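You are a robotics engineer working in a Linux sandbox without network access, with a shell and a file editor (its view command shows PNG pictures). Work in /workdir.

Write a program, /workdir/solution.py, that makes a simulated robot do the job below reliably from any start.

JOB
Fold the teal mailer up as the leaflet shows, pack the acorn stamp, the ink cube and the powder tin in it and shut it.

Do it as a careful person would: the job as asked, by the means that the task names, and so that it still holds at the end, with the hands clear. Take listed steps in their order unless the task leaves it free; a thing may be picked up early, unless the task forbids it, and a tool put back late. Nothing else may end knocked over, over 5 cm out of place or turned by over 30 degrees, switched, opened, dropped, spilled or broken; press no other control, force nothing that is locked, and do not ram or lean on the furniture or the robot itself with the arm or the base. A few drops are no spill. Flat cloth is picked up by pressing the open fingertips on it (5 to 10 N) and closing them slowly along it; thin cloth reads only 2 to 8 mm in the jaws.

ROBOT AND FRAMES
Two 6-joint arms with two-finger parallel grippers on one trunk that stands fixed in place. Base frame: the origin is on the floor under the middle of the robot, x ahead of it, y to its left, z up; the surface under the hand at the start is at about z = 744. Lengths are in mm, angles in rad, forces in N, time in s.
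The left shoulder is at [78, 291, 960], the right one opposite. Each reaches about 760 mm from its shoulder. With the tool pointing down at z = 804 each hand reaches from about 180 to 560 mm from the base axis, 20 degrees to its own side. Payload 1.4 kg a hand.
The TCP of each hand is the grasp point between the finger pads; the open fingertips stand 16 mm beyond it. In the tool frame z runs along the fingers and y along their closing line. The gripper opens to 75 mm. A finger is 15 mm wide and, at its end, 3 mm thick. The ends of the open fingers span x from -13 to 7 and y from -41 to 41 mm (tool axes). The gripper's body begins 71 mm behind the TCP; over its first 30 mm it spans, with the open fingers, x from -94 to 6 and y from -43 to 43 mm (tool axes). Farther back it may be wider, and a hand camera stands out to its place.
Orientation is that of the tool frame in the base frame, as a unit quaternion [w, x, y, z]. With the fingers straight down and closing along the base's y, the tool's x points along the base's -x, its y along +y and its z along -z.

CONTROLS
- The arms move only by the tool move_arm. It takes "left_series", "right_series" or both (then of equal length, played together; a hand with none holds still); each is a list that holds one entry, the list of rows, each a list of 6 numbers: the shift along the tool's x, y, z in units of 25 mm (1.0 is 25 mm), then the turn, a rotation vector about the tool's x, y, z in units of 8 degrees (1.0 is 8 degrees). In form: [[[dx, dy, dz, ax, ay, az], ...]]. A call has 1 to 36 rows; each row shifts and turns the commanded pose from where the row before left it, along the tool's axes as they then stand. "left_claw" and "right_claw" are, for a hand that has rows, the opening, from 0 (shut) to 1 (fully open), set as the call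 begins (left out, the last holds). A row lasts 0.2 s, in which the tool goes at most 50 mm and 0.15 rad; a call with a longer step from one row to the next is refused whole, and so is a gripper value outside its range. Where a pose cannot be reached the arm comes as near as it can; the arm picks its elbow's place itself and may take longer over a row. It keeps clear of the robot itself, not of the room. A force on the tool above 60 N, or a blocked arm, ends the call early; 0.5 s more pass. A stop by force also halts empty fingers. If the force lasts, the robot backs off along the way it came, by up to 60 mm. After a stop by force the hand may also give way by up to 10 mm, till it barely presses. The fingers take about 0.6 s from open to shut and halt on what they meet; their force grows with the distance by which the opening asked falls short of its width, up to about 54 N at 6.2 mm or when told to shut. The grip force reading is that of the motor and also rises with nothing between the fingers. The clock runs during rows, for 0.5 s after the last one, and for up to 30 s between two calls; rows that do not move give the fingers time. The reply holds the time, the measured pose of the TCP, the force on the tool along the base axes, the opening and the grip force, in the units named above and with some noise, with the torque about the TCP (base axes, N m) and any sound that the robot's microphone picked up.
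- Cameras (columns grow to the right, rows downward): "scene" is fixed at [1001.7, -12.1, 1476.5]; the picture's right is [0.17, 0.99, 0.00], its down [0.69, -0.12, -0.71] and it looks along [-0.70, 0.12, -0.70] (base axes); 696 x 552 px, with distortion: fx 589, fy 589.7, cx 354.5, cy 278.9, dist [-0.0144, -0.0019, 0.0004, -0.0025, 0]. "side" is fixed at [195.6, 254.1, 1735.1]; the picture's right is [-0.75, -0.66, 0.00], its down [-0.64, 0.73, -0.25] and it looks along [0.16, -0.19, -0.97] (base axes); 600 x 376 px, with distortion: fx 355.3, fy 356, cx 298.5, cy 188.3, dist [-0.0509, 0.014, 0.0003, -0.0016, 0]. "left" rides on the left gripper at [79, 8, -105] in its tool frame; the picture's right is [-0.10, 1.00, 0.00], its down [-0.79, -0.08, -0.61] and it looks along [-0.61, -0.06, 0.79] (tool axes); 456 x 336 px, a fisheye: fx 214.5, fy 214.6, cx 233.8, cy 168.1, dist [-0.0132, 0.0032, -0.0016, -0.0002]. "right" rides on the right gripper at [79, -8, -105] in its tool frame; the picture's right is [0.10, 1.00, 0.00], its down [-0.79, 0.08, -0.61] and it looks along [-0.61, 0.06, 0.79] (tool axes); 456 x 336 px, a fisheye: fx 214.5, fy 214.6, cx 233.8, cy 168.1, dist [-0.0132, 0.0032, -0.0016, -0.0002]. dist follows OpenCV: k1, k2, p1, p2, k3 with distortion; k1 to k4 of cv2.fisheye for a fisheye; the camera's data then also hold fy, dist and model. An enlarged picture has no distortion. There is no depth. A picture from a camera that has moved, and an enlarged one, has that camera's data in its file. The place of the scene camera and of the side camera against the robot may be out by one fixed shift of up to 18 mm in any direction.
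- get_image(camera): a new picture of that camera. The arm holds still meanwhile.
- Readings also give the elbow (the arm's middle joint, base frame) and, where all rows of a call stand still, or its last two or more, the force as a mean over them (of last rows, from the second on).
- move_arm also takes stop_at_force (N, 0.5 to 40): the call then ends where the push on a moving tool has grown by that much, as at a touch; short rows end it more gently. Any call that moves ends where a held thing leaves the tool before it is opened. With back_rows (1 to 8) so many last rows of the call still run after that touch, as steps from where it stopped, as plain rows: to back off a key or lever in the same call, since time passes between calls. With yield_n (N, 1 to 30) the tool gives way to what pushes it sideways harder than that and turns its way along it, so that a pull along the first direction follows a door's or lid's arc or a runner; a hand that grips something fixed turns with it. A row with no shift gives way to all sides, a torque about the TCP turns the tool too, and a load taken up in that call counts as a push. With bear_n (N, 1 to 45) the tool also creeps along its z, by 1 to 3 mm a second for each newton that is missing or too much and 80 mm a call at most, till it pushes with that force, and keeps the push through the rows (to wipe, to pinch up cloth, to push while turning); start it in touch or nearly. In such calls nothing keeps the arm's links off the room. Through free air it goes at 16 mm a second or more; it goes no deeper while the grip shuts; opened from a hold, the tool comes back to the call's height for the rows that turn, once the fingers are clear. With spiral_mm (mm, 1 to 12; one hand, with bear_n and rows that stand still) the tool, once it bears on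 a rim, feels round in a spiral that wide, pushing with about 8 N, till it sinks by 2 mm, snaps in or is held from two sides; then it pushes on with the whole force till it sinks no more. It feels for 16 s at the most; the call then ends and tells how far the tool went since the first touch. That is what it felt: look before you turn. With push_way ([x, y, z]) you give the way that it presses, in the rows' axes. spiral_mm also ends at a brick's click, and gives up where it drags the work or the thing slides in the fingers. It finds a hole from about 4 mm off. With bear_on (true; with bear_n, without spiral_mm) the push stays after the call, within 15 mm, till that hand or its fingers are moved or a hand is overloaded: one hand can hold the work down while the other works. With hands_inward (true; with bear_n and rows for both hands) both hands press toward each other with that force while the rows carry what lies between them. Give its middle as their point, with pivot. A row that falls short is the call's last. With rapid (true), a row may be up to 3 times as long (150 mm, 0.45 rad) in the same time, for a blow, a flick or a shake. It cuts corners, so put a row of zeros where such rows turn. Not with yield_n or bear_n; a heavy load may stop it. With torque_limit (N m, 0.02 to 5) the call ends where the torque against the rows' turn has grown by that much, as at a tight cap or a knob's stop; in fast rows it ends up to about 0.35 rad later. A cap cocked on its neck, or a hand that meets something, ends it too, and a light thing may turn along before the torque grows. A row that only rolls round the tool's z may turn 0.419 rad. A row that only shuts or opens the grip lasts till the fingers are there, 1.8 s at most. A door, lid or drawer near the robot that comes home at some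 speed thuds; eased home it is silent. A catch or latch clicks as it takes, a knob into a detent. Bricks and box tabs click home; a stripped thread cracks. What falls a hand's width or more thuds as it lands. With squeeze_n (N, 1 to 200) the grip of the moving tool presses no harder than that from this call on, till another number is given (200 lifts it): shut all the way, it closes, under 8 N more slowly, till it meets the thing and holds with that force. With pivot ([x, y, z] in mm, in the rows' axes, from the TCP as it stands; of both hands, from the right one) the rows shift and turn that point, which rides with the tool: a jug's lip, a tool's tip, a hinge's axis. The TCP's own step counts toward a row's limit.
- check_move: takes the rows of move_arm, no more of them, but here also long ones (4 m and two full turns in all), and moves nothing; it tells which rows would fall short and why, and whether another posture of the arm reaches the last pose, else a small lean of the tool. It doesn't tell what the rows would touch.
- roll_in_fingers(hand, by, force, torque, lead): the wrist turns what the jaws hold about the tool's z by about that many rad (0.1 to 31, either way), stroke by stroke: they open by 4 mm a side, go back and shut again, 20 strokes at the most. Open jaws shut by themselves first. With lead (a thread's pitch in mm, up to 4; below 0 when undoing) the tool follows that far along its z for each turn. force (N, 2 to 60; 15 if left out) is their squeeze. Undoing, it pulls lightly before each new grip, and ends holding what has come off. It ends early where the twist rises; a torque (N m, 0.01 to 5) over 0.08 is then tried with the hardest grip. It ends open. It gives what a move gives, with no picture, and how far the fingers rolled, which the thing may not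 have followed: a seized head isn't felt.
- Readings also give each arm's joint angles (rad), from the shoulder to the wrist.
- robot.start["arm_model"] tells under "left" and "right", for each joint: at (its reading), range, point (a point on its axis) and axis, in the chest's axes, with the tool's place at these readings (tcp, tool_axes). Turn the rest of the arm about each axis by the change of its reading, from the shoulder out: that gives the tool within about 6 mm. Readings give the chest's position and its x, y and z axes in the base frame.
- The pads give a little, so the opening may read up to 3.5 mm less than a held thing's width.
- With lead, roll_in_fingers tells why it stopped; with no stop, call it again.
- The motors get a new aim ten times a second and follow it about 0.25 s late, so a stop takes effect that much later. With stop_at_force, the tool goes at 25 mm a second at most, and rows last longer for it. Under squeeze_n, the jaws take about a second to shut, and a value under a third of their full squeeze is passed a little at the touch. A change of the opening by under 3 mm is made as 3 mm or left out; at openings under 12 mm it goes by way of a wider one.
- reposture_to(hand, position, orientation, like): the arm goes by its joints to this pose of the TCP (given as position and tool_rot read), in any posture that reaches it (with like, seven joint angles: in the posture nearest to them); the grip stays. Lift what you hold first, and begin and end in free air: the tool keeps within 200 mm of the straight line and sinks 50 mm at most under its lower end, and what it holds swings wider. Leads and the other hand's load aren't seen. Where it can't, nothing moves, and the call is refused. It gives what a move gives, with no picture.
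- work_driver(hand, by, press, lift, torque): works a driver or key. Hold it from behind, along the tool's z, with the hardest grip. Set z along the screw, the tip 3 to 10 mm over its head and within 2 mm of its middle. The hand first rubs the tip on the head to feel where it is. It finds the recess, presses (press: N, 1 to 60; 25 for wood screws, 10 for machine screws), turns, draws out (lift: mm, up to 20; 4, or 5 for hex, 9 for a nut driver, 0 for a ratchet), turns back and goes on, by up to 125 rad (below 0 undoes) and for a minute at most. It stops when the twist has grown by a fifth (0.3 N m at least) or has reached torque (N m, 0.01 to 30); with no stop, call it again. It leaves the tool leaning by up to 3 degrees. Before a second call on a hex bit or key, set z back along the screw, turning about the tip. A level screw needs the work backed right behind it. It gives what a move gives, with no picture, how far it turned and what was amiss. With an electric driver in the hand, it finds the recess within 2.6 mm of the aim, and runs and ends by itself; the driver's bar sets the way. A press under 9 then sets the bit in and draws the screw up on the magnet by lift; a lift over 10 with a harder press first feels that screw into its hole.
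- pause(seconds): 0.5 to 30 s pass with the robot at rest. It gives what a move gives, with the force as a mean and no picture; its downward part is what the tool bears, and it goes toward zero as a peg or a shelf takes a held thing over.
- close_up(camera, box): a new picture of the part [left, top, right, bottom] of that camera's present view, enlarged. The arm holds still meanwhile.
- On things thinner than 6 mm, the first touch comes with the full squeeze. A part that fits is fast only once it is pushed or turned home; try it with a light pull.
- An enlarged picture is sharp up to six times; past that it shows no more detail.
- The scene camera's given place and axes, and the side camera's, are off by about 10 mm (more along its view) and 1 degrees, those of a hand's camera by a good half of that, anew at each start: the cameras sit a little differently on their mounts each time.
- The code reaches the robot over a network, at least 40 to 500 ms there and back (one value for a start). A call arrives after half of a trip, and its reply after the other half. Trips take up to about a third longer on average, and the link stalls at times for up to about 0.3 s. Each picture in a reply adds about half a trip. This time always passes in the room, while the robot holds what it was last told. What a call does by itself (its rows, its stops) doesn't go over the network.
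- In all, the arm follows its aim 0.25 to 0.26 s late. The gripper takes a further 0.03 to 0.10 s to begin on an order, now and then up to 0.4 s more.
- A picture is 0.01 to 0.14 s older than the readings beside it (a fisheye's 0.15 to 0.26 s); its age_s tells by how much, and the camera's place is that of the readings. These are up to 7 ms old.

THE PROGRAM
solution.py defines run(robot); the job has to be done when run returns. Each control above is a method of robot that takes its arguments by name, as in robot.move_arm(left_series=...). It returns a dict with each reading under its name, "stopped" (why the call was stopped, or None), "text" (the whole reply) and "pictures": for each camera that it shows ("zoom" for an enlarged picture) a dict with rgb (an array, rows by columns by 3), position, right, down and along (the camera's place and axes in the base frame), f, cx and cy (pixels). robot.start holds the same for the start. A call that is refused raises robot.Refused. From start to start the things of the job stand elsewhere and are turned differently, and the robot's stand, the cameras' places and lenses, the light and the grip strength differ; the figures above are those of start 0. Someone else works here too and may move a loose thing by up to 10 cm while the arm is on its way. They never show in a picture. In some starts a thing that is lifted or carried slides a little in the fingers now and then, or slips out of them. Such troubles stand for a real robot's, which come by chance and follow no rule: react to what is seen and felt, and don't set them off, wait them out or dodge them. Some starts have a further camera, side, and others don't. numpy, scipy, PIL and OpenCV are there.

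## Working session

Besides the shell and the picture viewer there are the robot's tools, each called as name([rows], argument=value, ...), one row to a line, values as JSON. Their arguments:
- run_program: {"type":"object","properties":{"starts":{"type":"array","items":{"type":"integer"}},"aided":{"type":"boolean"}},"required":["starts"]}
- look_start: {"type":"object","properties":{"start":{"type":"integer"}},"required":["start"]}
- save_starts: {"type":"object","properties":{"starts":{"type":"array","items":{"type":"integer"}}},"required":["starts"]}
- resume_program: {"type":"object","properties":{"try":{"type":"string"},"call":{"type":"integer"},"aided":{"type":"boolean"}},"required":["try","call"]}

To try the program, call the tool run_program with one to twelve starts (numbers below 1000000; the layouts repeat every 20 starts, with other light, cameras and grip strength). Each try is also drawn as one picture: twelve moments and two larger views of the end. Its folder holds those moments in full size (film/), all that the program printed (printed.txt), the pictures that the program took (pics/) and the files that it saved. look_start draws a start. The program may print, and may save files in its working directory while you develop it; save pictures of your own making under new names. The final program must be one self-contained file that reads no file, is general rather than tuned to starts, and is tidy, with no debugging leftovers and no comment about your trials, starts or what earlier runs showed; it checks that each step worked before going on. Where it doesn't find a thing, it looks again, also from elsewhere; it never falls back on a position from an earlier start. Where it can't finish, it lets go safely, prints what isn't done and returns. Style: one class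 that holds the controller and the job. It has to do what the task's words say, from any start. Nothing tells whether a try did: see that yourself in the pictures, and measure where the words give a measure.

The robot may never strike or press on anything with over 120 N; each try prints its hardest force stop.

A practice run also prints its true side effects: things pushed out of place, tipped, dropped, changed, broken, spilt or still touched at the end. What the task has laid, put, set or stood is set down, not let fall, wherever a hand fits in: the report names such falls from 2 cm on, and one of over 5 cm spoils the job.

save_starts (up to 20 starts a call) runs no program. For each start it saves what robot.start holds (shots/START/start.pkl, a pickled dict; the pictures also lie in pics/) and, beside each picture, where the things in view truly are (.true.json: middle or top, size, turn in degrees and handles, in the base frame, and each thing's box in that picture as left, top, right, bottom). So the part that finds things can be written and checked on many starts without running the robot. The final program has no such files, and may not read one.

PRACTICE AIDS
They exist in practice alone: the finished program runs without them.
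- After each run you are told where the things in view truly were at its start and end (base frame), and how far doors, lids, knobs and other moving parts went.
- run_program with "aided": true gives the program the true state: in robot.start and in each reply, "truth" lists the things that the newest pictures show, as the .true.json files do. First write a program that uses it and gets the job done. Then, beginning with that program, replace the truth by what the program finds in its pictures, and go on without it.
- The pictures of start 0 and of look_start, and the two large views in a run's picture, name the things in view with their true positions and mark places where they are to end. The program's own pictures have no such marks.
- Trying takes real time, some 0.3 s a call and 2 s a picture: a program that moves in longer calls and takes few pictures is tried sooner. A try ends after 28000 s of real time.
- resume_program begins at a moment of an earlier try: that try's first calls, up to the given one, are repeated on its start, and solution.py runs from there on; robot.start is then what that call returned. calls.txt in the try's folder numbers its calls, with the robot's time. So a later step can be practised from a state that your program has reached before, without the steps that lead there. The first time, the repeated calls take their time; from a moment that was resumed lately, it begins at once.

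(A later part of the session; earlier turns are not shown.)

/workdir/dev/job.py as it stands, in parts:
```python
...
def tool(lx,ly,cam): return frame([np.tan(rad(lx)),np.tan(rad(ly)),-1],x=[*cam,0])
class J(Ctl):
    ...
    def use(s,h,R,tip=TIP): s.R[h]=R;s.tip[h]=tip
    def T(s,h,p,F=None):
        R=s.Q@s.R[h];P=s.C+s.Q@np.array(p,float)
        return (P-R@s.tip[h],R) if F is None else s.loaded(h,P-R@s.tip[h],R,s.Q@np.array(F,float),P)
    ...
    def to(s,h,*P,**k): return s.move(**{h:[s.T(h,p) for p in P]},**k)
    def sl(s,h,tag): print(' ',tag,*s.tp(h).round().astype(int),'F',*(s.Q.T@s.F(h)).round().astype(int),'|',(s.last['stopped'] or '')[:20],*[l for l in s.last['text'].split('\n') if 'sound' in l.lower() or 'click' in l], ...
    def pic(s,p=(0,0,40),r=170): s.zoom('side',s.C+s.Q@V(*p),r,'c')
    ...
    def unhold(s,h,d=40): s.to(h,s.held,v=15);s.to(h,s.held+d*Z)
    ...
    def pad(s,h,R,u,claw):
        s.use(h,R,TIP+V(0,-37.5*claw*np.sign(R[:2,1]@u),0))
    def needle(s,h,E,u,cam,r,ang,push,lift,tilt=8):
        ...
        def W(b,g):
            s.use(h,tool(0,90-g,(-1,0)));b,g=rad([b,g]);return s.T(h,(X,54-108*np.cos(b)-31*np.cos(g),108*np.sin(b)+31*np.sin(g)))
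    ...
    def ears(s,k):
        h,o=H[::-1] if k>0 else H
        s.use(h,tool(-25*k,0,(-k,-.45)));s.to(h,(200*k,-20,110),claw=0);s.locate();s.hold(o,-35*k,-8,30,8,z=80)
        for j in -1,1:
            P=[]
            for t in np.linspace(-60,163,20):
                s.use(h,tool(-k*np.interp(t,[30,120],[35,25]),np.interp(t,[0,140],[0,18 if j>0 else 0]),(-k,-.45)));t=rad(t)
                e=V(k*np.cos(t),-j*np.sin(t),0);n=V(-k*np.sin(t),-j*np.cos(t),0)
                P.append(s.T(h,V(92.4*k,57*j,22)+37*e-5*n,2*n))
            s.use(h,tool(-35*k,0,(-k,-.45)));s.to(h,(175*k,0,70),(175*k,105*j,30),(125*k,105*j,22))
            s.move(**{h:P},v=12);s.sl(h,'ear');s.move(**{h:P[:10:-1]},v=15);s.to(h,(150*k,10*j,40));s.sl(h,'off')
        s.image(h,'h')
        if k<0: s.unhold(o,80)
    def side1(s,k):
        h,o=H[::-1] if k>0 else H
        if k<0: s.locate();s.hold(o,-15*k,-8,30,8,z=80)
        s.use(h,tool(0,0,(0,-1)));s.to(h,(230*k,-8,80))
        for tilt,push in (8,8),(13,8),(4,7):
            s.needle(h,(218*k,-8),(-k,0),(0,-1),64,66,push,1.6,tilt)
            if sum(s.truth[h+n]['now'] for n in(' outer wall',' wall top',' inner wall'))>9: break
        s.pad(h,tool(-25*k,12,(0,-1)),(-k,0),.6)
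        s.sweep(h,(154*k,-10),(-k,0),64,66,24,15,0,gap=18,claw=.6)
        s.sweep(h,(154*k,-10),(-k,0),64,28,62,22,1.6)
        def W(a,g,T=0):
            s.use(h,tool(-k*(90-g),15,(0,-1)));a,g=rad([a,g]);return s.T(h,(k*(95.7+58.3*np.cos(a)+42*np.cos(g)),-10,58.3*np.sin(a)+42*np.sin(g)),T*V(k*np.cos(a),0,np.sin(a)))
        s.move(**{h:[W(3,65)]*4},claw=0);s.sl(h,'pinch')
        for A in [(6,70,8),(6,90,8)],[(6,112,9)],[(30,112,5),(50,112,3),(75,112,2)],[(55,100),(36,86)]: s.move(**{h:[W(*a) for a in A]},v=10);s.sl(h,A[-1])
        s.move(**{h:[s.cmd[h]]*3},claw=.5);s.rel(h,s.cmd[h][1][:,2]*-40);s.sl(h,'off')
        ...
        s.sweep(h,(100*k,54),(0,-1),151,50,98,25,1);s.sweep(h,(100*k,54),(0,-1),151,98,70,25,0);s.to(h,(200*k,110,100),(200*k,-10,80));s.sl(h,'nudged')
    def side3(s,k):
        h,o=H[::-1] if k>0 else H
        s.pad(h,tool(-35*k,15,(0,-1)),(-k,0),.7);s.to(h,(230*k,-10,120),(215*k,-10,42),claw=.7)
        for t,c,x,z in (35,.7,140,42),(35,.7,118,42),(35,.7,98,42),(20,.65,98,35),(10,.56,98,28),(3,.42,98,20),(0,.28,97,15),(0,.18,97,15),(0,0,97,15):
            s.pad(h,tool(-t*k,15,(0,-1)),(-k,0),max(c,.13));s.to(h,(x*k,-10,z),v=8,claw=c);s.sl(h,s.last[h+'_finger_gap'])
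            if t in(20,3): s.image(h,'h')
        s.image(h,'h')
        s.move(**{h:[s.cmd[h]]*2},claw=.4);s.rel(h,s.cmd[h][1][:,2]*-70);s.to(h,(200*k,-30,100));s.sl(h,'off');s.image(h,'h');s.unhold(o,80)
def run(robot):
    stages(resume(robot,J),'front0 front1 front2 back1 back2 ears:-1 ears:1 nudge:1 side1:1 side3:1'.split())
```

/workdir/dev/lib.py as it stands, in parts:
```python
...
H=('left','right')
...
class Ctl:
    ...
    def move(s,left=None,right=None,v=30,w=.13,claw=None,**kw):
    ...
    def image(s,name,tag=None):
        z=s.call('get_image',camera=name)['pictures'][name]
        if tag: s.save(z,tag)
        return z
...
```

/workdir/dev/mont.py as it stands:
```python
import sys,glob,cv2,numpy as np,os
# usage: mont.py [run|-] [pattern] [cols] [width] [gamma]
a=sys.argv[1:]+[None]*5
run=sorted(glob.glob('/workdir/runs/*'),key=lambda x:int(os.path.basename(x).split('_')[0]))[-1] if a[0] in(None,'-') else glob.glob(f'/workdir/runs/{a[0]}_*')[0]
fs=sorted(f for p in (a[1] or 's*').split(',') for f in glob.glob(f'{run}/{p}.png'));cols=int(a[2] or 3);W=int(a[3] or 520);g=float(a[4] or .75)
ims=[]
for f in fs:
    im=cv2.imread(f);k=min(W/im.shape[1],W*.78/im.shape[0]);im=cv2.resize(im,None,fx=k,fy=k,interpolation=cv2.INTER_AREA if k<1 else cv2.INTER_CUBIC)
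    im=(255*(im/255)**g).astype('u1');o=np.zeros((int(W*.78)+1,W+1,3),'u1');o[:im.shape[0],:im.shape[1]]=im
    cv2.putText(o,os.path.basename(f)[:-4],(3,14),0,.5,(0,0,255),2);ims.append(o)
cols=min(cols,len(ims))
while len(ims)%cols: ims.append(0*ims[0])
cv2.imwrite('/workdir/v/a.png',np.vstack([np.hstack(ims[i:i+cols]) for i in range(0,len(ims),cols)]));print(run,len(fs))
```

resume_program(try="034_start14", call=112, aided=true)

```text
start 14: the program ran to its end; ended at 294 s after 46 calls; force stops 0; side effects: none; picture: runs/038_start14/film.png
truly, at the start (base frame, mm): teal mailer middle [374.0, 121.0, 737.0], turned -84.0 degrees; acorn stamp middle [485.0, -214.0, 753.0], turned 34.0 degrees; teal mailer inside top [378.0, 121.0, 738.0], turned -84.0 degrees; ink cube middle [522.0, -275.0, 751.0], turned 20.0 degrees; powder tin middle [549.0, -341.0, 752.0], turned 38.0 degrees; teal mailer front wall middle [292.0, 112.0, 737.0], turned to 0.0 degrees (shut 90.0, open 0.0); teal mailer right front ear middle [305.0, -3.0, 737.0], turned to -0.0 degrees (shut 90.0, open 0.0); teal mailer right outer wall middle [387.0, -3.0, 737.0], turned to -0.0 degrees (shut 90.0, open 0.0); teal mailer back wall middle [457.0, 130.0, 737.0], turned to -0.0 degrees (shut 90.0, open 0.0); teal mailer right wall top middle [390.0, -36.0, 737.0], turned to 0.0 degrees (shut 90.0, open 0.0); teal mailer left front ear middle [280.0, 228.0, 737.0], turned to -0.0 degrees (shut 90.0, open 0.0); teal mailer left outer wall middle [361.0, 245.0, 737.0], turned to -0.0 degrees (shut 90.0, open 0.0); teal mailer right back ear middle [467.0, 14.0, 737.0], turned to 0.0 degrees (shut 90.0, open 0.0); teal mailer right inner wall middle [394.0,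 -67.0, 737.0], turned to 0.0 degrees (shut 90.0, open 0.0); teal mailer left wall top middle [357.0, 277.0, 737.0], turned to 0.0 degrees (shut 90.0, open 0.0); teal mailer left back ear middle [443.0, 245.0, 737.0], turned to 0.0 degrees (shut 90.0, open 0.0)
truly, at the end (base frame, mm): teal mailer middle [372.0, 119.0, 737.0], turned -82.0 degrees; acorn stamp middle [485.0, -214.0, 753.0], turned 34.0 degrees; teal mailer inside top [376.0, 120.0, 738.0], turned -82.0 degrees; ink cube middle [522.0, -275.0, 751.0], turned 20.0 degrees; powder tin middle [549.0, -341.0, 752.0], turned 38.0 degrees; teal mailer lid middle [462.0, 131.0, 841.0], turned to -1.0 degrees (shut 90.0, open 0.0); teal mailer right wall top middle [389.0, -14.0, 785.0], turned to 17.9 degrees (shut 90.0, open 0.0); teal mailer right inner wall middle [387.0, 5.0, 808.0], turned to 66.8 degrees (shut 90.0, open 0.0); teal mailer left lid wing middle [448.0, 236.0, 841.0], turned to -1.2 degrees (shut 90.0, open 0.0); teal mailer back wall middle [434.0, 128.0, 764.0], turned to 71.0 degrees (shut 90.0, open 0.0); teal mailer left back ear middle [399.0, 219.0, 771.0], turned to 82.1 degrees (shut 90.0, open 0.0); teal mailer tuck flap middle [488.0, 135.0, 914.0], turned to -1.4 degrees (shut 90.0, open 0.0); teal mailer front wall middle [315.0, 112.0, 765.0], turned to 84.3 degrees (shut 90.0, open 0.0); teal mailer left front ear middle [326.0, 208.0, 767.0], turned to 86.2 degrees (shut 90.0, open 0.0); teal mailer right outer wall middle [387.0, 6.0, 759.0], turned to 50.6 degrees (shut 90.0, open 0.0); teal mailer right front ear middle [351.0, 21.0, 767.0], turned to 85.9 degrees (shut 90.0, open 0.0)
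truly, parts that move: teal mailer front wall turns from 90 (shut) to 0 (open) degrees: 0 at the start, 0 to 92.5 on the way, 84.3 at the end; teal mailer right front ear turns from 90 (shut) to 0 (open) degrees: -0 at the start, -0 to 100.1 on the way, 85.9 at the end; teal mailer right outer wall turns from 90 (shut) to 0 (open) degrees: -0 at the start, -0 to 91.2 on the way, 50.6 at the end; teal mailer back wall turns from 90 (shut) to 0 (open) degrees: -0 at the start, -0 to 89.2 on the way, 71 at the end; teal mailer right wall top turns from 90 (shut) to 0 (open) degrees: 0 at the start, -0.4 to 37.1 on the way, 17.9 at the end; teal mailer left front ear turns from 90 (shut) to 0 (open) degrees: -0 at the start, -0 to 86.3 on the way, 86.2 at the end; teal mailer left outer wall turns from 90 (shut) to 0 (open) degrees: -0 at the start, -0 to 0.9 on the way, 0.9 at the end; teal mailer right back ear turns from 90 (shut) to 0 (open) degrees: 0 at the start, 0 to 94.2 on the way, 82.1 at the end
== nudge:1 from call 112
  nudge 76 -63 43 F 1 -6 2 |  fw=92
  98 100 52 128 F -1 7 0 |  fw=85 bw=89 l=-2 rlw=37 tf=-5
  70 100 113 117 F 1 -5 1 |  bw=80 rlw=16 tf=-2
  nudged 198 -10 80 F 0 4 0 | 
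 fw=85 rfe=86 bw=80 lfe=86 rbe=82 lbe=82 rlw=16 tf=-2 X=372 Y=121 Z=737 yaw=-82
== side1:1 from call 120
  push -1.1 211 -8 -1 F 6 -3 0 | 
  up 208 -8 19 F 10 -2 0 |  row=2 rwt=8 riw=7
  up 182 -8 53 F 7 -3 1 |  row=0 bw=70 rwt=34 riw=28
  off 188 -10 67 F 2 -1 -2 |  rwt=11 riw=8
  24 223 -10 19 F 0 0 0 | 
  62 175 -7 36 F 2 0 -1 |  row=7 rwt=28 riw=22
  pinch 168 -8 42 F -2 3 0 |  row=12 riw=24
  (6, 90, 8) 159 -9 48 F -3 -1 -1 |  row=16 rwt=30 riw=44
  (6, 112, 9) 149 -9 47 F -9 6 -4 |  riw=69
  (75, 112, 2) 94 -8 93 F 8 -8 -9 |  rfe=88 row=84 rwt=9 rbe=87 riw=20 rlw=20
  (36, 86) 141 -8 76 F -4 8 -2 |  rfe=86 row=46 rwt=11 rbe=82 riw=28
  off 148 -20 113 F 1 1 -2 |  row=39
 fw=85 rfe=86 row=39 bw=70 rwt=11 lfe=86 rbe=82 riw=27 lbe=82 rlw=20 tf=-2 X=372 Y=120 Z=737 yaw=-82
== side3:1 from call 138
  52.1 139 -10 44 F 2 -2 4 |  row=78 rwt=21 rbe=84 riw=45
  52.1 119 -10 42 F 5 -4 3 |  rfe=99 row=91 rwt=26 rbe=94 riw=49
  52.1 99 -10 42 F 2 -1 1 |  rwt=28 riw=56
  49.0 96 -8 38 F 1 -1 2 |  rfe=95 rwt=34 riw=74
  42.2 95 -8 30 F 2 -1 3 |  rfe=90 riw=98
  33.1 94 -8 30 F 1 0 2 | stopped in row 2 (ri row=89 rwt=32 rbe=89 riw=111
  27.2 93 -9 27 F 1 -1 25 |  rwt=34 riw=115
  23.6 92 -8 27 F 2 -3 25 |  rwt=36 riw=118
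  23.4 91 -8 27 F 0 -3 26 | 
  off 200 -31 100 F -3 4 -1 |  rfe=86 row=51 rwt=18 rbe=82 riw=67
 fw=84 rfe=86 row=51 bw=71 rwt=18 lfe=86 rbe=82 riw=67 lbe=82 rlw=20 X=372 Y=119 Z=737 yaw=-82
== end at call 158
```

```bash
cd /workdir; python dev/mont.py - 's*' 4 420; python - <<'E'
import pickle,sys
sys.path.insert(0,'dev')
L,A=pickle.load(open('runs/038_start14/log.pkl','rb'))
for c,r,h,k in L[-8:-3]: print(r['stopped'],r['right_finger_gap'],r['right_finger_force'],r['clock'])
E
```

```text
/workdir/runs/038_start14 4
None 27.2 33.2 283.5
None 23.6 46.3 284.8
None 23.4 45.1 285.6
None 32.7 14.0 287.0
stopped in row 3 (right hand): the held thing left the tool; the commanded pose is now the measured one 29.8 0.2 288.6
```

View /workdir/v/a.png

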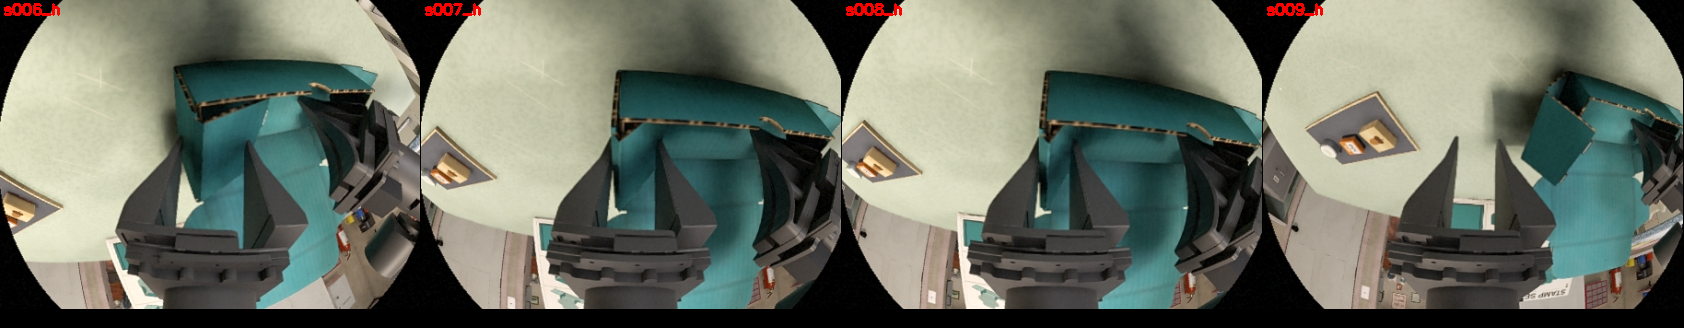

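```bash
cd /workdir && python - <<'E'
import cv2,numpy as np,glob
im=cv2.imread('runs/038_start14/s008_h.png')[50:290,170:400]
a=cv2.resize((255*(im/255)**.55).astype('u1'),None,fx=3,fy=3,interpolation=cv2.INTER_CUBIC)
fs=sorted(glob.glob('runs/038_start14/film/*'));print(fs)
b=cv2.imread(fs[9]);print(b.shape);b=cv2.resize(b,(int(b.shape[1]*720/b.shape[0]),720))
cv2.imwrite('v/a.png',np.hstack([a,b]))
import pickle
z,l=pickle.load(open('runs/038_start14/s008_h.pkl','rb'))
for t in l['truth']: print(t)
E
```

```text
['runs/038_start14/film/00_214s.png', 'runs/038_start14/film/01_228s.png', 'runs/038_start14/film/02_228s.png', 'runs/038_start14/film/03_240s.png', 'runs/038_start14/film/04_240s.png', 'runs/038_start14/film/05_254s.png', 'runs/038_start14/film/06_254s.png', 'runs/038_start14/film/07_268s.png', 'runs/038_start14/film/08_268s.png', 'runs/038_start14/film/09_283s.png', 'runs/038_start14/film/10_283s.png', 'runs/038_start14/film/11_294s.png']
(400, 640, 3)
{'name': 'teal mailer', 'centre': [372.0, 120.0, 737.0], 'size': [191.0, 108.0, 3.0], 'yaw': -82.0, 'tilt': 0, 'foot_top_z': [735.0, 738.0]}
{'name': 'acorn stamp', 'centre': [485.0, -214.0, 753.0], 'size': [50.0, 38.0, 20.0], 'yaw': 34.0, 'tilt': 0, 'foot_top_z': [743.0, 763.0]}
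{'name': 'teal mailer inside', 'top': [376.0, 121.0, 738.0], 'size': [147.0, 81.0], 'yaw': -82.0}
{'name': 'ink cube', 'centre': [522.0, -275.0, 751.0], 'size': [36.0, 36.0, 17.0], 'yaw': 20.0, 'tilt': 0, 'foot_top_z': [743.0, 760.0]}
{'name': 'powder tin', 'centre': [549.0, -341.0, 752.0], 'size': [43.0, 43.0, 18.0], 'yaw': 38.0, 'tilt': 0, 'foot_top_z': [743.0, 760.0]}
{'name': 'teal mailer right inner wall', 'centre': [383.0, 42.0, 775.0], 'handles': [[382.0, 51.0, 756.0]], 'moves': 'turns', 'axis': [-0.99, -0.14, 0.0], 'pivot': [385.0, 29.0, 800.0], 'now': 117.2, 'shut_open': [90.0, 0.0]}
{'name': 'teal mailer right outer wall', 'centre': [385.0, 25.0, 766.0], 'moves': 'turns', 'axis': [-0.99, -0.14, 0.0], 'pivot': [385.0, 26.0, 737.0], 'now': 89.9, 'shut_open': [90.0, 0.0]}
{'name': 'teal mailer right wall top', 'centre': [385.0, 28.0, 798.0], 'moves': 'turns', 'axis': [-0.99, -0.14, 0.0], 'pivot': [385.0, 25.0, 795.0], 'now': 37.1, 'shut_open': [90.0, 0.0]}
{'name': 'teal mailer right front ear', 'centre': [352.0, 24.0, 767.0], 'handles': [[370.0, 27.0, 765.0]], 'moves': 'turns', 'axis': [-0.1, -0.01, 1.0], 'pivot': [328.0, 21.0, 766.0], 'now': 89.5, 'shut_open': [90.0, 0.0]}
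{'name': 'teal mailer left front ear', 'centre': [326.0, 209.0, 767.0], 'handles': [[344.0, 213.0, 765.0]], 'moves': 'turns', 'axis': [0.1, 0.01, -1.0], 'pivot': [303.0, 204.0, 766.0], 'now': 86.3, 'shut_open': [90.0, 0.0]}
{'name': 'teal mailer right back ear', 'centre': [425.0, 34.0, 771.0], 'handles': [[407.0, 32.0, 773.0]], 'moves': 'turns', 'axis': [-0.33, -0.05, -0.94], 'pivot': [448.0, 38.0, 765.0], 'now': 89.4, 'shut_open': [90.0, 0.0]}
{'name': 'teal mailer front wall', 'centre': [316.0, 112.0, 765.0], 'moves': 'turns', 'axis': [-0.14, 0.99, 0.0], 'pivot': [319.0, 113.0, 737.0], 'now': 84.3, 'shut_open': [90.0, 0.0]}
{'name': 'teal mailer left back ear', 'centre': [399.0, 221.0, 771.0], 'handles': [[381.0, 221.0, 773.0]], 'moves': 'turns', 'axis': [0.33, 0.05, 0.94], 'pivot': [422.0, 221.0, 765.0], 'now': 82.1, 'shut_open': [90.0, 0.0]}
{'name': 'teal mailer left outer wall', 'centre': [355.0, 244.0, 737.0], 'moves': 'turns', 'axis': [0.99, 0.14, 0.0], 'pivot': [359.0, 215.0, 737.0], 'now': 0.0, 'shut_open': [90.0, 0.0]}
{'name': 'teal mailer back wall', 'centre': [435.0, 129.0, 764.0], 'moves': 'turns', 'axis': [0.14, -0.99, 0.0], 'pivot': [426.0, 128.0, 737.0], 'now': 70.7, 'shut_open': [90.0, 0.0]}
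{'name': 'teal mailer left wall top', 'centre': [350.0, 276.0, 737.0], 'moves': 'turns', 'axis': [0.99, 0.14, 0.0], 'pivot': [351.0, 273.0, 737.0], 'now': 0.0, 'shut_open': [90.0, 0.0]}
```

View /workdir/v/a.png

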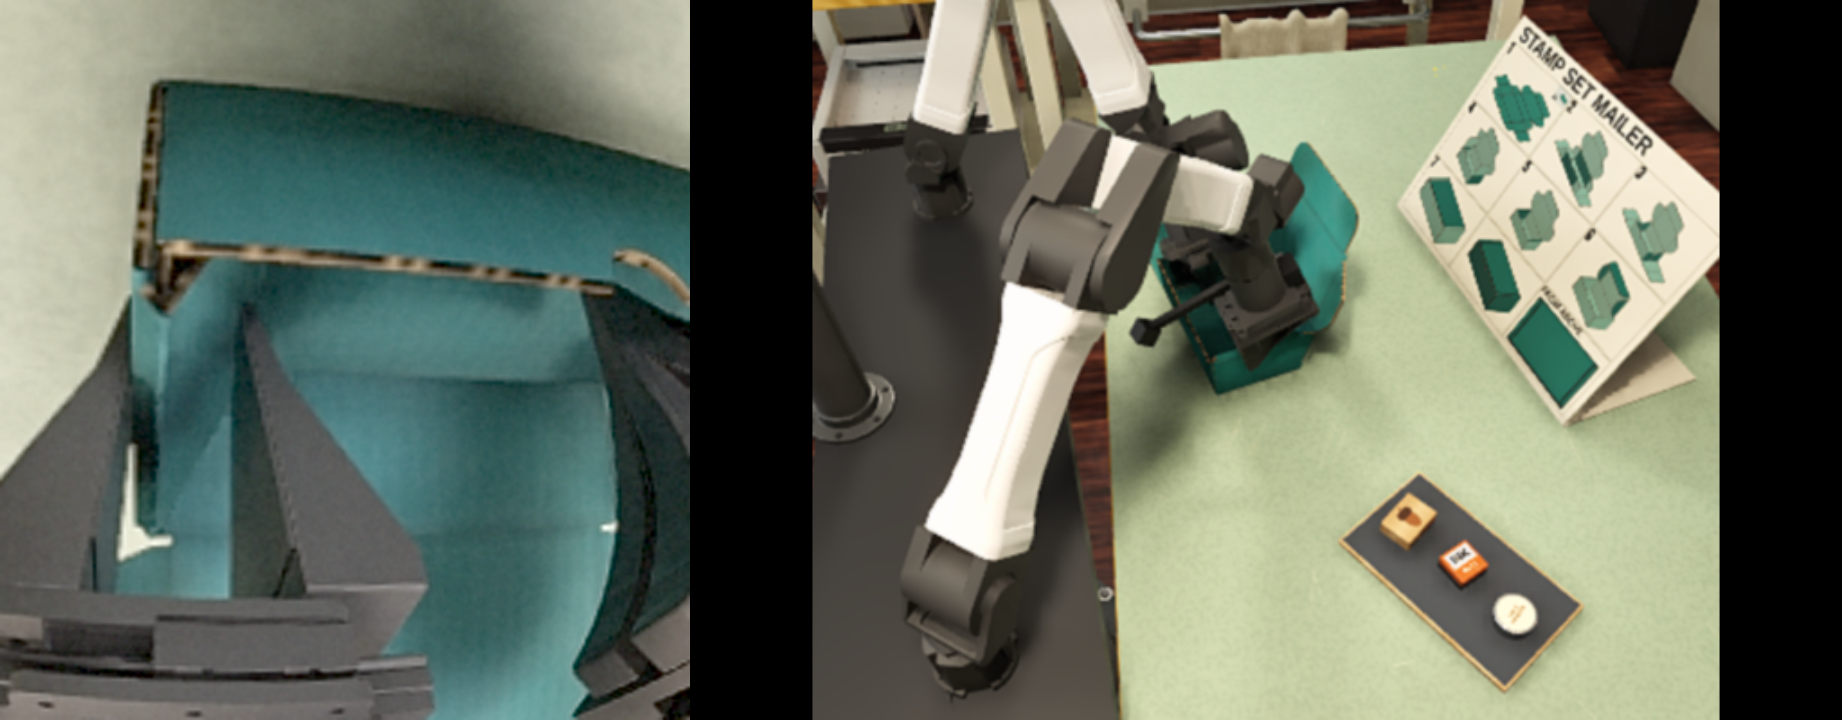

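```bash
cd /workdir/dev && python - <<'E'
s=open('job.py').read()
a=s.index("        for A in [(6,70,8)");b=s.index("\n",a)
s=s[:a]+"        for A in [(3,70,-6),(3,90,-8)],[(3,112,-8)],[(30,112,-3),(55,112,0)],[(30,86)]: s.move(**{h:[W(*a) for a in A]},v=10);s.sl(h,A[-1])"+s[b:]
s=s.replace("s.needle(h,(218*k,-8),(-k,0),(0,-1),64,66,","s.needle(h,(218*k,-10),(-k,0),(0,-1),64,62,")
s=s.replace("(3,.42,98,20),(0,.28,97,15),(0,.18,97,15),(0,0,97,15)","(3,.42,98,22),(0,.28,97,20),(0,.18,97,20),(0,0,97,20)")
open('job.py','w').write(s)
E
python dry.py 374,121,-84
```

```text
## 374,121,-84
```

resume_program(try="038_start14", call=120, aided=true)

```text
start 14: the program ran to its end; ended at 293 s after 38 calls; force stops 0; side effects: none; picture: runs/039_start14/film.png
truly, at the start (base frame, mm): teal mailer middle [374.0, 121.0, 737.0], turned -84.0 degrees; acorn stamp middle [485.0, -214.0, 753.0], turned 34.0 degrees; teal mailer inside top [378.0, 121.0, 738.0], turned -84.0 degrees; ink cube middle [522.0, -275.0, 751.0], turned 20.0 degrees; powder tin middle [549.0, -341.0, 752.0], turned 38.0 degrees; teal mailer front wall middle [292.0, 112.0, 737.0], turned to 0.0 degrees (shut 90.0, open 0.0); teal mailer right front ear middle [305.0, -3.0, 737.0], turned to -0.0 degrees (shut 90.0, open 0.0); teal mailer right outer wall middle [387.0, -3.0, 737.0], turned to -0.0 degrees (shut 90.0, open 0.0); teal mailer back wall middle [457.0, 130.0, 737.0], turned to -0.0 degrees (shut 90.0, open 0.0); teal mailer right wall top middle [390.0, -36.0, 737.0], turned to 0.0 degrees (shut 90.0, open 0.0); teal mailer left front ear middle [280.0, 228.0, 737.0], turned to -0.0 degrees (shut 90.0, open 0.0); teal mailer left outer wall middle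 [361.0, 245.0, 737.0], turned to -0.0 degrees (shut 90.0, open 0.0); teal mailer right back ear middle [467.0, 14.0, 737.0], turned to 0.0 degrees (shut 90.0, open 0.0); teal mailer right inner wall middle [394.0, -67.0, 737.0], turned to 0.0 degrees (shut 90.0, open 0.0); teal mailer left wall top middle [357.0, 277.0, 737.0], turned to 0.0 degrees (shut 90.0, open 0.0); teal mailer left back ear middle [443.0, 245.0, 737.0], turned to 0.0 degrees (shut 90.0, open 0.0)
truly, at the end (base frame, mm): teal mailer middle [372.0, 120.0, 737.0], turned -82.0 degrees; acorn stamp middle [485.0, -214.0, 753.0], turned 34.0 degrees; teal mailer inside top [376.0, 121.0, 738.0], turned -82.0 degrees; ink cube middle [522.0, -275.0, 751.0], turned 20.0 degrees; powder tin middle [549.0, -341.0, 752.0], turned 38.0 degrees; teal mailer lid middle [458.0, 133.0, 842.0], turned to -1.0 degrees (shut 90.0, open 0.0); teal mailer right wall top middle [391.0, -11.0, 785.0], turned to 36.9 degrees (shut 90.0, open 0.0); teal mailer right inner wall middle [387.0, 14.0, 801.0], turned to 66.3 degrees (shut 90.0, open 0.0); teal mailer left lid wing middle [444.0, 237.0, 843.0], turned to -1.2 degrees (shut 90.0, open 0.0); teal mailer back wall middle [434.0, 129.0, 765.0], turned to 73.0 degrees (shut 90.0, open 0.0); teal mailer left back ear middle [398.0, 221.0, 770.0], turned to 82.1 degrees (shut 90.0, open 0.0); teal mailer front wall middle [316.0, 113.0, 765.0], turned to 84.4 degrees (shut 90.0, open 0.0); teal mailer left front ear middle [326.0, 209.0, 767.0], turned to 86.3 degrees (shut 90.0, open 0.0); teal mailer tuck flap middle [483.0, 136.0, 916.0], turned to -1.5 degrees (shut 90.0, open 0.0); teal mailer right outer wall middle [388.0, 7.0, 759.0], turned to 50.5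 degrees (shut 90.0, open 0.0); teal mailer right front ear middle [352.0, 23.0, 767.0], turned to 85.9 degrees (shut 90.0, open 0.0)
truly, parts that move: teal mailer front wall turns from 90 (shut) to 0 (open) degrees: 0 at the start, 0 to 92.5 on the way, 84.4 at the end; teal mailer right front ear turns from 90 (shut) to 0 (open) degrees: -0 at the start, -0 to 96.7 on the way, 85.9 at the end; teal mailer right outer wall turns from 90 (shut) to 0 (open) degrees: -0 at the start, -0 to 90.9 on the way, 50.5 at the end; teal mailer back wall turns from 90 (shut) to 0 (open) degrees: -0 at the start, -0 to 89.2 on the way, 73 at the end; teal mailer right wall top turns from 90 (shut) to 0 (open) degrees: 0 at the start, -0.4 to 75.2 on the way, 36.9 at the end; teal mailer left front ear turns from 90 (shut) to 0 (open) degrees: -0 at the start, -0 to 86.3 on the way, 86.3 at the end; teal mailer left outer wall turns from 90 (shut) to 0 (open) degrees: -0 at the start, -0 to -0 on the way, 0 at the end; teal mailer right back ear turns from 90 (shut) to 0 (open) degrees: 0 at the start, 0 to 98.6 on the way, 82.1 at the end
== side1:1 from call 120
  push -1.3 210 -11 0 F 6 0 2 | 
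  up 208 -10 19 F 8 0 1 |  row=2 rwt=7 riw=7
  up 184 -11 51 F 7 1 1 |  row=0 bw=71 rwt=21 riw=38
  off 192 -13 64 F 0 2 -1 |  rwt=6 riw=14
  24 222 -10 19 F 0 0 2 | 
  62 174 -8 36 F 2 1 -2 |  row=9 rwt=18 riw=32
  pinch 168 -7 41 F -2 3 0 |  row=13
  (3, 90, -8) 149 -8 48 F 8 3 1 |  row=15 rwt=43
  (3, 112, -8) 136 -9 45 F 12 -6 2 |  rwt=75 riw=25
  (55, 112, 0) 112 -8 86 F -1 1 -3 |  row=63 rwt=34 riw=15
  (30, 86) 143 -8 71 F -3 5 -2 |  row=39 rwt=32
  off 150 -20 108 F 0 0 0 |  row=28
 fw=85 rfe=86 row=28 bw=71 rwt=32 lfe=86 rbe=82 riw=15 lbe=82 rlw=17 tf=-2 X=372 Y=121 Z=737 yaw=-82
== side3:1 from call 138
  52.1 140 -11 42 F 2 -4 1 |  row=62 rwt=64 riw=25
  52.1 118 -11 43 F 3 -1 2 |  rfe=88 row=81 rwt=60 rbe=86
  52.1 98 -10 43 F 2 -3 2 |  rfe=90 row=90 rwt=57 rbe=96
  49.0 95 -9 38 F 4 -4 4 |  rwt=60 rbe=99 riw=46
  42.2 95 -9 32 F 3 -3 4 |  rfe=95 rwt=51 rbe=96 riw=76
  32.1 94 -9 30 F 3 -3 13 |  rfe=97 rwt=44 rbe=94 riw=97
  25.1 93 -9 30 F 2 -1 18 |  rfe=89 rwt=40 rbe=89 riw=111
  21.7 92 -9 30 F 3 -2 17 |  riw=116
  19.9 92 -8 30 F 1 -1 18 | 
  off 200 -30 100 F -2 3 -1 |  rfe=86 row=50 bw=73 rwt=37 rbe=82 riw=66
 fw=84 rfe=86 row=50 bw=73 rwt=37 lfe=86 rbe=82 riw=66 lbe=82 rlw=17 tf=-2 X=372 Y=120 Z=737 yaw=-82
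== end at call 158
```

```bash
cd /workdir/dev && python - <<'E'
s=open('job.py').read()
s=s.replace("    def side3(s,k):","""    def lidup(s,k):
        h,o=H[::-1] if k>0 else H
        s.use(h,tool(-40*k,15,(-k,-.45)));s.to(h,(190*k,0,140),(190*k,160,190),(55*k,160,180))
        s.to(h,(55*k,50,185),v=15);s.sl(h,'lid');s.to(h,(55*k,110,185),v=15);s.to(h,(190*k,120,190),(210*k,-10,140));s.sl(h,'nudged')
    def side3(s,k):""").replace("side1:1 side3:1","side1:1 lidup:1 side3:1")
open('job.py','w').write(s)
E
python dry.py 374,121,-84
```

```text
## 374,121,-84
```

resume_program(try="039_start14", call=138, aided=true)

```text
start 14: the program ran to its end; ended at 305 s after 25 calls; force stops 0; side effects: none; picture: runs/040_start14/film.png
truly, at the start (base frame, mm): teal mailer middle [374.0, 121.0, 737.0], turned -84.0 degrees; acorn stamp middle [485.0, -214.0, 753.0], turned 34.0 degrees; teal mailer inside top [378.0, 121.0, 738.0], turned -84.0 degrees; ink cube middle [522.0, -275.0, 751.0], turned 20.0 degrees; powder tin middle [549.0, -341.0, 752.0], turned 38.0 degrees; teal mailer front wall middle [292.0, 112.0, 737.0], turned to 0.0 degrees (shut 90.0, open 0.0); teal mailer right front ear middle [305.0, -3.0, 737.0], turned to -0.0 degrees (shut 90.0, open 0.0); teal mailer right outer wall middle [387.0, -3.0, 737.0], turned to -0.0 degrees (shut 90.0, open 0.0); teal mailer back wall middle [457.0, 130.0, 737.0], turned to -0.0 degrees (shut 90.0, open 0.0); teal mailer right wall top middle [390.0, -36.0, 737.0], turned to 0.0 degrees (shut 90.0, open 0.0); teal mailer left front ear middle [280.0, 228.0, 737.0], turned to -0.0 degrees (shut 90.0, open 0.0); teal mailer left outer wall middle [361.0, 245.0, 737.0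], turned to -0.0 degrees (shut 90.0, open 0.0); teal mailer right back ear middle [467.0, 14.0, 737.0], turned to 0.0 degrees (shut 90.0, open 0.0); teal mailer right inner wall middle [394.0, -67.0, 737.0], turned to 0.0 degrees (shut 90.0, open 0.0); teal mailer left wall top middle [357.0, 277.0, 737.0], turned to 0.0 degrees (shut 90.0, open 0.0); teal mailer left back ear middle [443.0, 245.0, 737.0], turned to 0.0 degrees (shut 90.0, open 0.0)
truly, at the end (base frame, mm): teal mailer middle [371.0, 120.0, 737.0], turned -83.0 degrees; acorn stamp middle [485.0, -214.0, 753.0], turned 34.0 degrees; teal mailer inside top [375.0, 120.0, 738.0], turned -83.0 degrees; ink cube middle [522.0, -275.0, 751.0], turned 20.0 degrees; powder tin middle [549.0, -341.0, 752.0], turned 38.0 degrees; teal mailer lid middle [457.0, 130.0, 842.0], turned to -10.2 degrees (shut 90.0, open 0.0); teal mailer right wall top middle [388.0, -12.0, 785.0], turned to 36.9 degrees (shut 90.0, open 0.0); teal mailer right inner wall middle [385.0, 13.0, 801.0], turned to 66.4 degrees (shut 90.0, open 0.0); teal mailer back wall middle [431.0, 127.0, 765.0], turned to 77.8 degrees (shut 90.0, open 0.0); teal mailer left lid wing middle [445.0, 235.0, 842.0], turned to -1.2 degrees (shut 90.0, open 0.0); teal mailer left back ear middle [396.0, 219.0, 769.0], turned to 82.1 degrees (shut 90.0, open 0.0); teal mailer front wall middle [315.0, 113.0, 765.0], turned to 84.6 degrees (shut 90.0, open 0.0); teal mailer left front ear middle [327.0, 209.0, 767.0], turned to 86.3 degrees (shut 90.0, open 0.0); teal mailer right outer wall middle [386.0, 6.0, 759.0], turned to 50.7 degrees (shut 90.0, open 0.0); teal mailer tuck flap middle [486.0, 134.0, 914.0], turned to 0.2 degrees (shut 90.0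, open 0.0); teal mailer right front ear middle [350.0, 22.0, 767.0], turned to 85.9 degrees (shut 90.0, open 0.0)
truly, parts that move: teal mailer front wall turns from 90 (shut) to 0 (open) degrees: 0 at the start, 0 to 84.9 on the way, 84.6 at the end; teal mailer right front ear turns from 90 (shut) to 0 (open) degrees: -0 at the start, -0 to 89.9 on the way, 85.9 at the end; teal mailer right outer wall turns from 90 (shut) to 0 (open) degrees: -0 at the start, -0 to 90.5 on the way, 50.7 at the end; teal mailer back wall turns from 90 (shut) to 0 (open) degrees: -0 at the start, -0 to 87.4 on the way, 77.8 at the end; teal mailer right wall top turns from 90 (shut) to 0 (open) degrees: 0 at the start, -0.4 to 75.2 on the way, 36.9 at the end; teal mailer left front ear turns from 90 (shut) to 0 (open) degrees: -0 at the start, -0 to 86.3 on the way, 86.3 at the end; teal mailer left outer wall turns from 90 (shut) to 0 (open) degrees: -0 at the start, -0 to -0 on the way, 0 at the end; teal mailer right back ear turns from 90 (shut) to 0 (open) degrees: 0 at the start, 0 to 93.2 on the way, 82.1 at the end
== lidup:1 from call 138
  lid 62 88 186 F -2 16 -4 |  bw=87 tf=0
  nudged 209 -9 138 F -1 3 -1 |  bw=80
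 fw=85 rfe=86 row=28 bw=80 rwt=32 lfe=86 rbe=82 riw=15 lbe=82 rlw=17 X=371 Y=120 Z=737 yaw=-83
== side3:1 from call 143
  52.1 140 -10 42 F 3 -3 2 |  row=63 rwt=65 riw=25
  52.1 118 -10 42 F 1 -2 1 |  rfe=88 row=82 rwt=60 rbe=87
  52.1 99 -10 42 F 4 -2 2 |  rfe=90 row=90 rwt=57 rbe=92 riw=23
  48.6 103 -3 39 F 9 -4 10 |  row=87 bw=77 rwt=68 rbe=89 riw=41 rlw=37
  42.4 105 -4 32 F 8 -4 11 |  row=90 rwt=62 rbe=93 riw=76 rlw=24
  32.5 102 -4 30 F 6 -3 12 |  rwt=58 rbe=89 riw=95 rlw=49
  22.2 96 -2 30 F 5 -5 16 |  rwt=54 riw=104 rlw=67
  16.1 96 -1 30 F 2 -3 18 |  riw=113 rlw=70
  8.4 97 -1 29 F 2 -3 16 |  riw=124 rlw=73
  off 200 -31 100 F -2 3 -1 |  rfe=86 row=51 rwt=37 rbe=82 riw=66 l=-10 rlw=38
 fw=85 rfe=86 row=51 bw=78 rwt=37 lfe=86 rbe=82 riw=66 lbe=82 l=-10 rlw=38 X=371 Y=120 Z=737 yaw=-83
== end at call 163
```

```bash
cd /workdir/dev && python - <<'E'
import pickle
z,l=pickle.load(open('../runs/040_start14/s008_h.pkl','rb'))
for t in l['truth']:
    if 'right' in t['name']: print(t)
s=open('job.py').read()
a=s.index("        s.image(h,'h')\n        s.move(**{h:[s.cmd[h]]*2},claw=.4)");b=s.index("def run")
s=s[:a]+"""    def side4(s,k):
        h,o=H[::-1] if k>0 else H
        def pr(): s.image(h);s.sl(h,s.last[h+'_finger_gap']);print('    ',[s.truth[h+n]['now'] for n in(' outer wall',' wall top',' inner wall')])
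        for t,c,x,z in (0,.2,97,20),(0,.2,97,0),(0,0,97,0),(0,0,97,10),(0,.16,97,-12),(0,.1,97,-12),(0,0,97,-12),(-10,0,97,5),(10,0,97,5),(0,.2,97,10),(0,.3,97,10):
            s.pad(h,tool(-t*k,15,(0,-1)),(-k,0),max(c,.13));r=s.to(h,*[(x*k,-10,z)]*3,v=8,claw=c);pr()
        s.image(h,'h');print(r['text'])
"""+s[b:].replace("side3:1","side3:1 side4:1")
open('job.py','w').write(s)
E
python dry.py 374,121,-84
```

```text
{'name': 'teal mailer right inner wall', 'centre': [382.0, 31.0, 770.0], 'handles': [[382.0, 31.0, 749.0]], 'moves': 'turns', 'axis': [-0.99, -0.12, 0.0], 'pivot': [382.0, 31.0, 799.0], 'now': 123.5, 'shut_open': [90.0, 0.0]}
{'name': 'teal mailer right wall top', 'centre': [383.0, 28.0, 797.0], 'moves': 'turns', 'axis': [-0.99, -0.12, 0.0], 'pivot': [383.0, 25.0, 795.0], 'now': 55.4, 'shut_open': [90.0, 0.0]}
{'name': 'teal mailer right outer wall', 'centre': [383.0, 25.0, 766.0], 'moves': 'turns', 'axis': [-0.99, -0.12, 0.0], 'pivot': [383.0, 25.0, 737.0], 'now': 90.5, 'shut_open': [90.0, 0.0]}
{'name': 'teal mailer right front ear', 'centre': [350.0, 24.0, 767.0], 'handles': [[368.0, 26.0, 764.0]], 'moves': 'turns', 'axis': [-0.09, -0.01, 1.0], 'pivot': [326.0, 21.0, 766.0], 'now': 89.9, 'shut_open': [90.0, 0.0]}
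{'name': 'teal mailer right back ear', 'centre': [419.0, 33.0, 769.0], 'handles': [[401.0, 30.0, 769.0]], 'moves': 'turns', 'axis': [-0.21, -0.03, -0.98], 'pivot': [443.0, 36.0, 766.0], 'now': 90.0, 'shut_open': [90.0, 0.0]}
{'name': 'teal mailer right lid wing', 'centre': [464.0, 40.0, 848.0], 'handles': [[456.0, 33.0, 868.0]], 'moves': 'turns', 'axis': [-0.59, -0.07, -0.8], 'pivot': [478.0, 48.0, 834.0], 'now': 73.3, 'shut_open': [90.0, 0.0]}
## 374,121,-84
```

resume_program(try="040_start14", call=143, aided=true)

```text
start 14: the program ran to its end; ended at 316 s after 37 calls; force stops 0; side effects: so mailer is still touched; so mailer right inner is still touched; so mailer right dust is still touched; picture: runs/041_start14/film.png
truly, at the start (base frame, mm): teal mailer middle [374.0, 121.0, 737.0], turned -84.0 degrees; acorn stamp middle [485.0, -214.0, 753.0], turned 34.0 degrees; teal mailer inside top [378.0, 121.0, 738.0], turned -84.0 degrees; ink cube middle [522.0, -275.0, 751.0], turned 20.0 degrees; powder tin middle [549.0, -341.0, 752.0], turned 38.0 degrees; teal mailer front wall middle [292.0, 112.0, 737.0], turned to 0.0 degrees (shut 90.0, open 0.0); teal mailer right front ear middle [305.0, -3.0, 737.0], turned to -0.0 degrees (shut 90.0, open 0.0); teal mailer right outer wall middle [387.0, -3.0, 737.0], turned to -0.0 degrees (shut 90.0, open 0.0); teal mailer back wall middle [457.0, 130.0, 737.0], turned to -0.0 degrees (shut 90.0, open 0.0); teal mailer right wall top middle [390.0, -36.0, 737.0], turned to 0.0 degrees (shut 90.0, open 0.0); teal mailer left front ear middle [280.0, 228.0, 737.0], turned to -0.0 degrees (shut 90.0, open 0.0); teal mailer left outer wall middle [361.0, 245.0, 737.0], turned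 to -0.0 degrees (shut 90.0, open 0.0); teal mailer right back ear middle [467.0, 14.0, 737.0], turned to 0.0 degrees (shut 90.0, open 0.0); teal mailer right inner wall middle [394.0, -67.0, 737.0], turned to 0.0 degrees (shut 90.0, open 0.0); teal mailer left wall top middle [357.0, 277.0, 737.0], turned to 0.0 degrees (shut 90.0, open 0.0); teal mailer left back ear middle [443.0, 245.0, 737.0], turned to 0.0 degrees (shut 90.0, open 0.0)
truly, at the end (base frame, mm): teal mailer middle [372.0, 120.0, 737.0], turned -83.0 degrees; acorn stamp middle [485.0, -214.0, 753.0], turned 34.0 degrees; teal mailer inside top [376.0, 120.0, 738.0], turned -83.0 degrees; ink cube middle [522.0, -275.0, 751.0], turned 20.0 degrees; powder tin middle [549.0, -341.0, 752.0], turned 38.0 degrees; teal mailer right outer wall middle [384.0, 25.0, 766.0], turned to 90.0 degrees (shut 90.0, open 0.0); teal mailer right inner wall middle [382.0, 35.0, 771.0], turned to 116.8 degrees (shut 90.0, open 0.0); teal mailer right front ear middle [351.0, 24.0, 766.0], turned to 89.5 degrees (shut 90.0, open 0.0); teal mailer right wall top middle [383.0, 28.0, 797.0], turned to 53.0 degrees (shut 90.0, open 0.0); teal mailer right back ear middle [418.0, 32.0, 768.0], turned to 89.5 degrees (shut 90.0, open 0.0); teal mailer left front ear middle [327.0, 209.0, 766.0], turned to 86.3 degrees (shut 90.0, open 0.0); teal mailer left back ear middle [395.0, 219.0, 768.0], turned to 82.1 degrees (shut 90.0, open 0.0); teal mailer front wall middle [316.0, 113.0, 765.0], turned to 84.7 degrees (shut 90.0, open 0.0); teal mailer left outer wall middle [356.0, 244.0, 737.0], turned to 0.9 degrees (shut 90.0, open 0.0); teal mailer back wall middle [430.0, 127.0, 766.0], turned to 80.1 degrees (shut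 90.0, open 0.0); teal mailer left wall top middle [352.0, 276.0, 738.0], turned to 0.0 degrees (shut 90.0, open 0.0)
truly, parts that move: teal mailer front wall turns from 90 (shut) to 0 (open) degrees: 0 at the start, 0 to 84.9 on the way, 84.7 at the end; teal mailer right front ear turns from 90 (shut) to 0 (open) degrees: -0 at the start, -0 to 90 on the way, 89.5 at the end; teal mailer right outer wall turns from 90 (shut) to 0 (open) degrees: -0 at the start, -0 to 90.5 on the way, 90 at the end; teal mailer back wall turns from 90 (shut) to 0 (open) degrees: -0 at the start, -0 to 87.4 on the way, 80.1 at the end; teal mailer right wall top turns from 90 (shut) to 0 (open) degrees: 0 at the start, 0 to 68.6 on the way, 53 at the end; teal mailer left front ear turns from 90 (shut) to 0 (open) degrees: -0 at the start, -0 to 86.3 on the way, 86.3 at the end; teal mailer left outer wall turns from 90 (shut) to 0 (open) degrees: -0 at the start, -0 to 1.6 on the way, 0.9 at the end; teal mailer right back ear turns from 90 (shut) to 0 (open) degrees: 0 at the start, 0 to 92.4 on the way, 89.5 at the end
== side3:1 from call 143
  52.1 140 -10 42 F 3 -1 2 |  row=62 rwt=64 riw=25
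  52.1 118 -10 42 F 2 -2 1 |  rfe=88 row=81 rwt=60 rbe=87
  52.1 99 -9 42 F 4 -3 3 |  rfe=90 row=90 rwt=57 rbe=92 riw=23
  48.6 103 -3 39 F 9 -4 10 |  row=87 bw=77 rwt=69 rbe=89 riw=40 rlw=37
  42.4 105 -4 32 F 8 -4 9 |  rwt=63 riw=77 rlw=22
  32.3 103 -4 31 F 9 -6 17 |  row=89 rwt=58 riw=95 rlw=45
  21.9 96 -2 31 F 4 -5 17 |  rwt=54 riw=105 rlw=66
  16.1 96 -1 30 F 4 -4 18 |  riw=113 rlw=70
  8.4 97 0 30 F 3 -4 16 |  riw=124 rlw=73
 fw=85 rfe=90 row=90 bw=78 rwt=56 lfe=86 rbe=90 riw=123 lbe=82 rlw=73 X=371 Y=120 Z=737 yaw=-83
== side4:1 from call 156
  16.5 95 -1 28 F 2 -3 14 |  rwt=45 riw=121 rlw=71
     [90.1, 44.7, 120.9]
  16.0 97 5 15 F 5 -6 26 |  rwt=49
     [90.3, 49.0, 121.9]
  8.6 97 5 14 F 3 -5 22 |  rwt=56 riw=123
     [90.5, 56.2, 123.1]
  8.6 97 6 16 F 4 -6 9 |  bw=80
     [90.5, 56.8, 122.6]
  12.7 95 3 1 F 3 -5 23 |  riw=121
     [90.4, 54.6, 121.2]
  10.6 94 3 1 F 5 -3 24 | 
     [90.5, 56.2, 121.4]
  8.7 95 2 1 F 6 -6 23 |  rwt=58
     [90.5, 58.3, 121.2]
  12.9 96 2 11 F 17 -4 8 |  low=2 Z=739 tilt=2
     [90.5, 58.9, 120.6]
  13.1 95 6 6 F -13 11 -2 |  riw=119 Z=737 tilt=0
     [90.1, 56.6, 119.4]
  13.9 95 -7 11 F 4 -5 2 |  rwt=54
     [90.4, 54.3, 120.0]
  22.2 99 -9 10 F 3 -3 1 |  riw=117
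     [90.0, 53.0, 116.8]
clock: 314.8
left_position: [347.1, 166.3, 747.4]
left_tool_rot: [0.256, 0.631, 0.716, -0.153]
left_force: [-3.3, 2.2, 38.7]
left_mean force: [-2.65, 2.61, 38.36]
left_ft_torque: [-0.11, -0.06, -0.01]
left_finger_gap: 0.0
left_finger_force: 36.6
left_joint angles: [0.297, 0.424, 0.0, 2.473, -0.129, 1.084, -1.056]
left_elbow: [183.0, 262.0, 1201.0]
right_position: [371.1, 32.8, 762.8]
right_tool_rot: [0.131, -0.058, 0.99, 0.005]
right_force: [-2.4, -3.1, 1.2]
right_mean force: [-2.05, -3.26, 1.91]
right_ft_torque: [0.11, -0.09, -0.17]
right_finger_gap: 22.2
right_finger_force: 0.9
right_joint angles: [0.822, 0.866, 0.0, 1.459, 0.618, 1.744, 0.686]
right_elbow: [210.0, -138.0, 1131.0]
right joints allow a turn about the tool's z of: [1.396, -2.793]
chest position: [-0.4, -0.3, 960.0]
chest axes: [[1.0, 0.0, 0.0005], [0.0, 1.0, 0.0002], [-0.0005, -0.0002, 1.0]]
 fw=85 rfe=90 row=90 bw=80 rwt=53 lfe=86 rbe=90 riw=117 lbe=82 rlw=71 X=372 Y=120 Z=737 yaw=-83
== end at call 180
```

```bash
cd /workdir/dev && python - <<'E'
s=open('job.py').read()
a=s.index("    def side4");b=s.index("def run")
s=s[:a]+"""    def side4(s,k):
        h,o=H[::-1] if k>0 else H
        def pr(t='',w=h): s.image(h);s.sl(w,t);print('    ',s.last[h+'_finger_gap'],[s.truth[h+n]['now'] for n in(' outer wall',' wall top',' inner wall')])
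        def sq(c,z): s.pad(h,tool(0,25,(0,-1)),(-k,0),max(c,.13));s.to(h,*[(97*k,-12,z)]*3,v=8,claw=c);pr('sq')
        sq(.2,5);s.unhold(o,80)
        s.use(o,tool(40*k,15,(k,-.45)));s.to(o,(-190*k,0,140),(-190*k,160,190),(-55*k,160,180))
        s.to(o,(-55*k,70,185),v=15);pr('lid',o);s.to(o,(-55*k,45,185),v=15);pr('lid',o)
        sq(.45,20);sq(.3,10);sq(.16,0);sq(0,0);sq(.15,15);sq(.15,-8);s.image(h,'h');s.image(o,'o');s.pic()
    def side5(s,k):
        h,o=H[::-1] if k>0 else H
        def pr(t='',w=h): s.image(h);s.sl(w,t);print('    ',s.last[h+'_finger_gap'],[s.truth[h+n]['now'] for n in(' outer wall',' wall top',' inner wall')])
        s.to(o,(-55*k,110,185),v=15);s.to(o,(-190*k,120,190),(-210*k,-50,140))
        s.pad(h,tool(0,8,(0,-1)),(-k,0),.15);s.to(h,(97*k,0,8),v=8,claw=.15);pr('sq')
        s.use(o,tool(55*k,45,(k,-.45)));s.to(o,(0,-50,100),(90*k,-45,85));pr('over',o)
        for f in 0,10,20,30: s.move(**{o:[s.T(o,(91*k,-45,62),-f*Z)]},v=8);pr(f,o)
        s.image(h,'h');s.image(o,'o');s.to(o,(90*k,-45,85),(0,-50,100));s.to(h,*[(97*k,0,8)]*3,claw=.6);pr('open')
"""+s[b:].replace("side4:1","side4:1 side5:1")
open('job.py','w').write(s)
E
python dry.py 374,121,-84
```

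```text
## 374,121,-84
side4:129 unhold:27  arm 15 (6, 4)
side5:139  table 9
side5:139  plate -4, table -4
side5:140  plate 2
```

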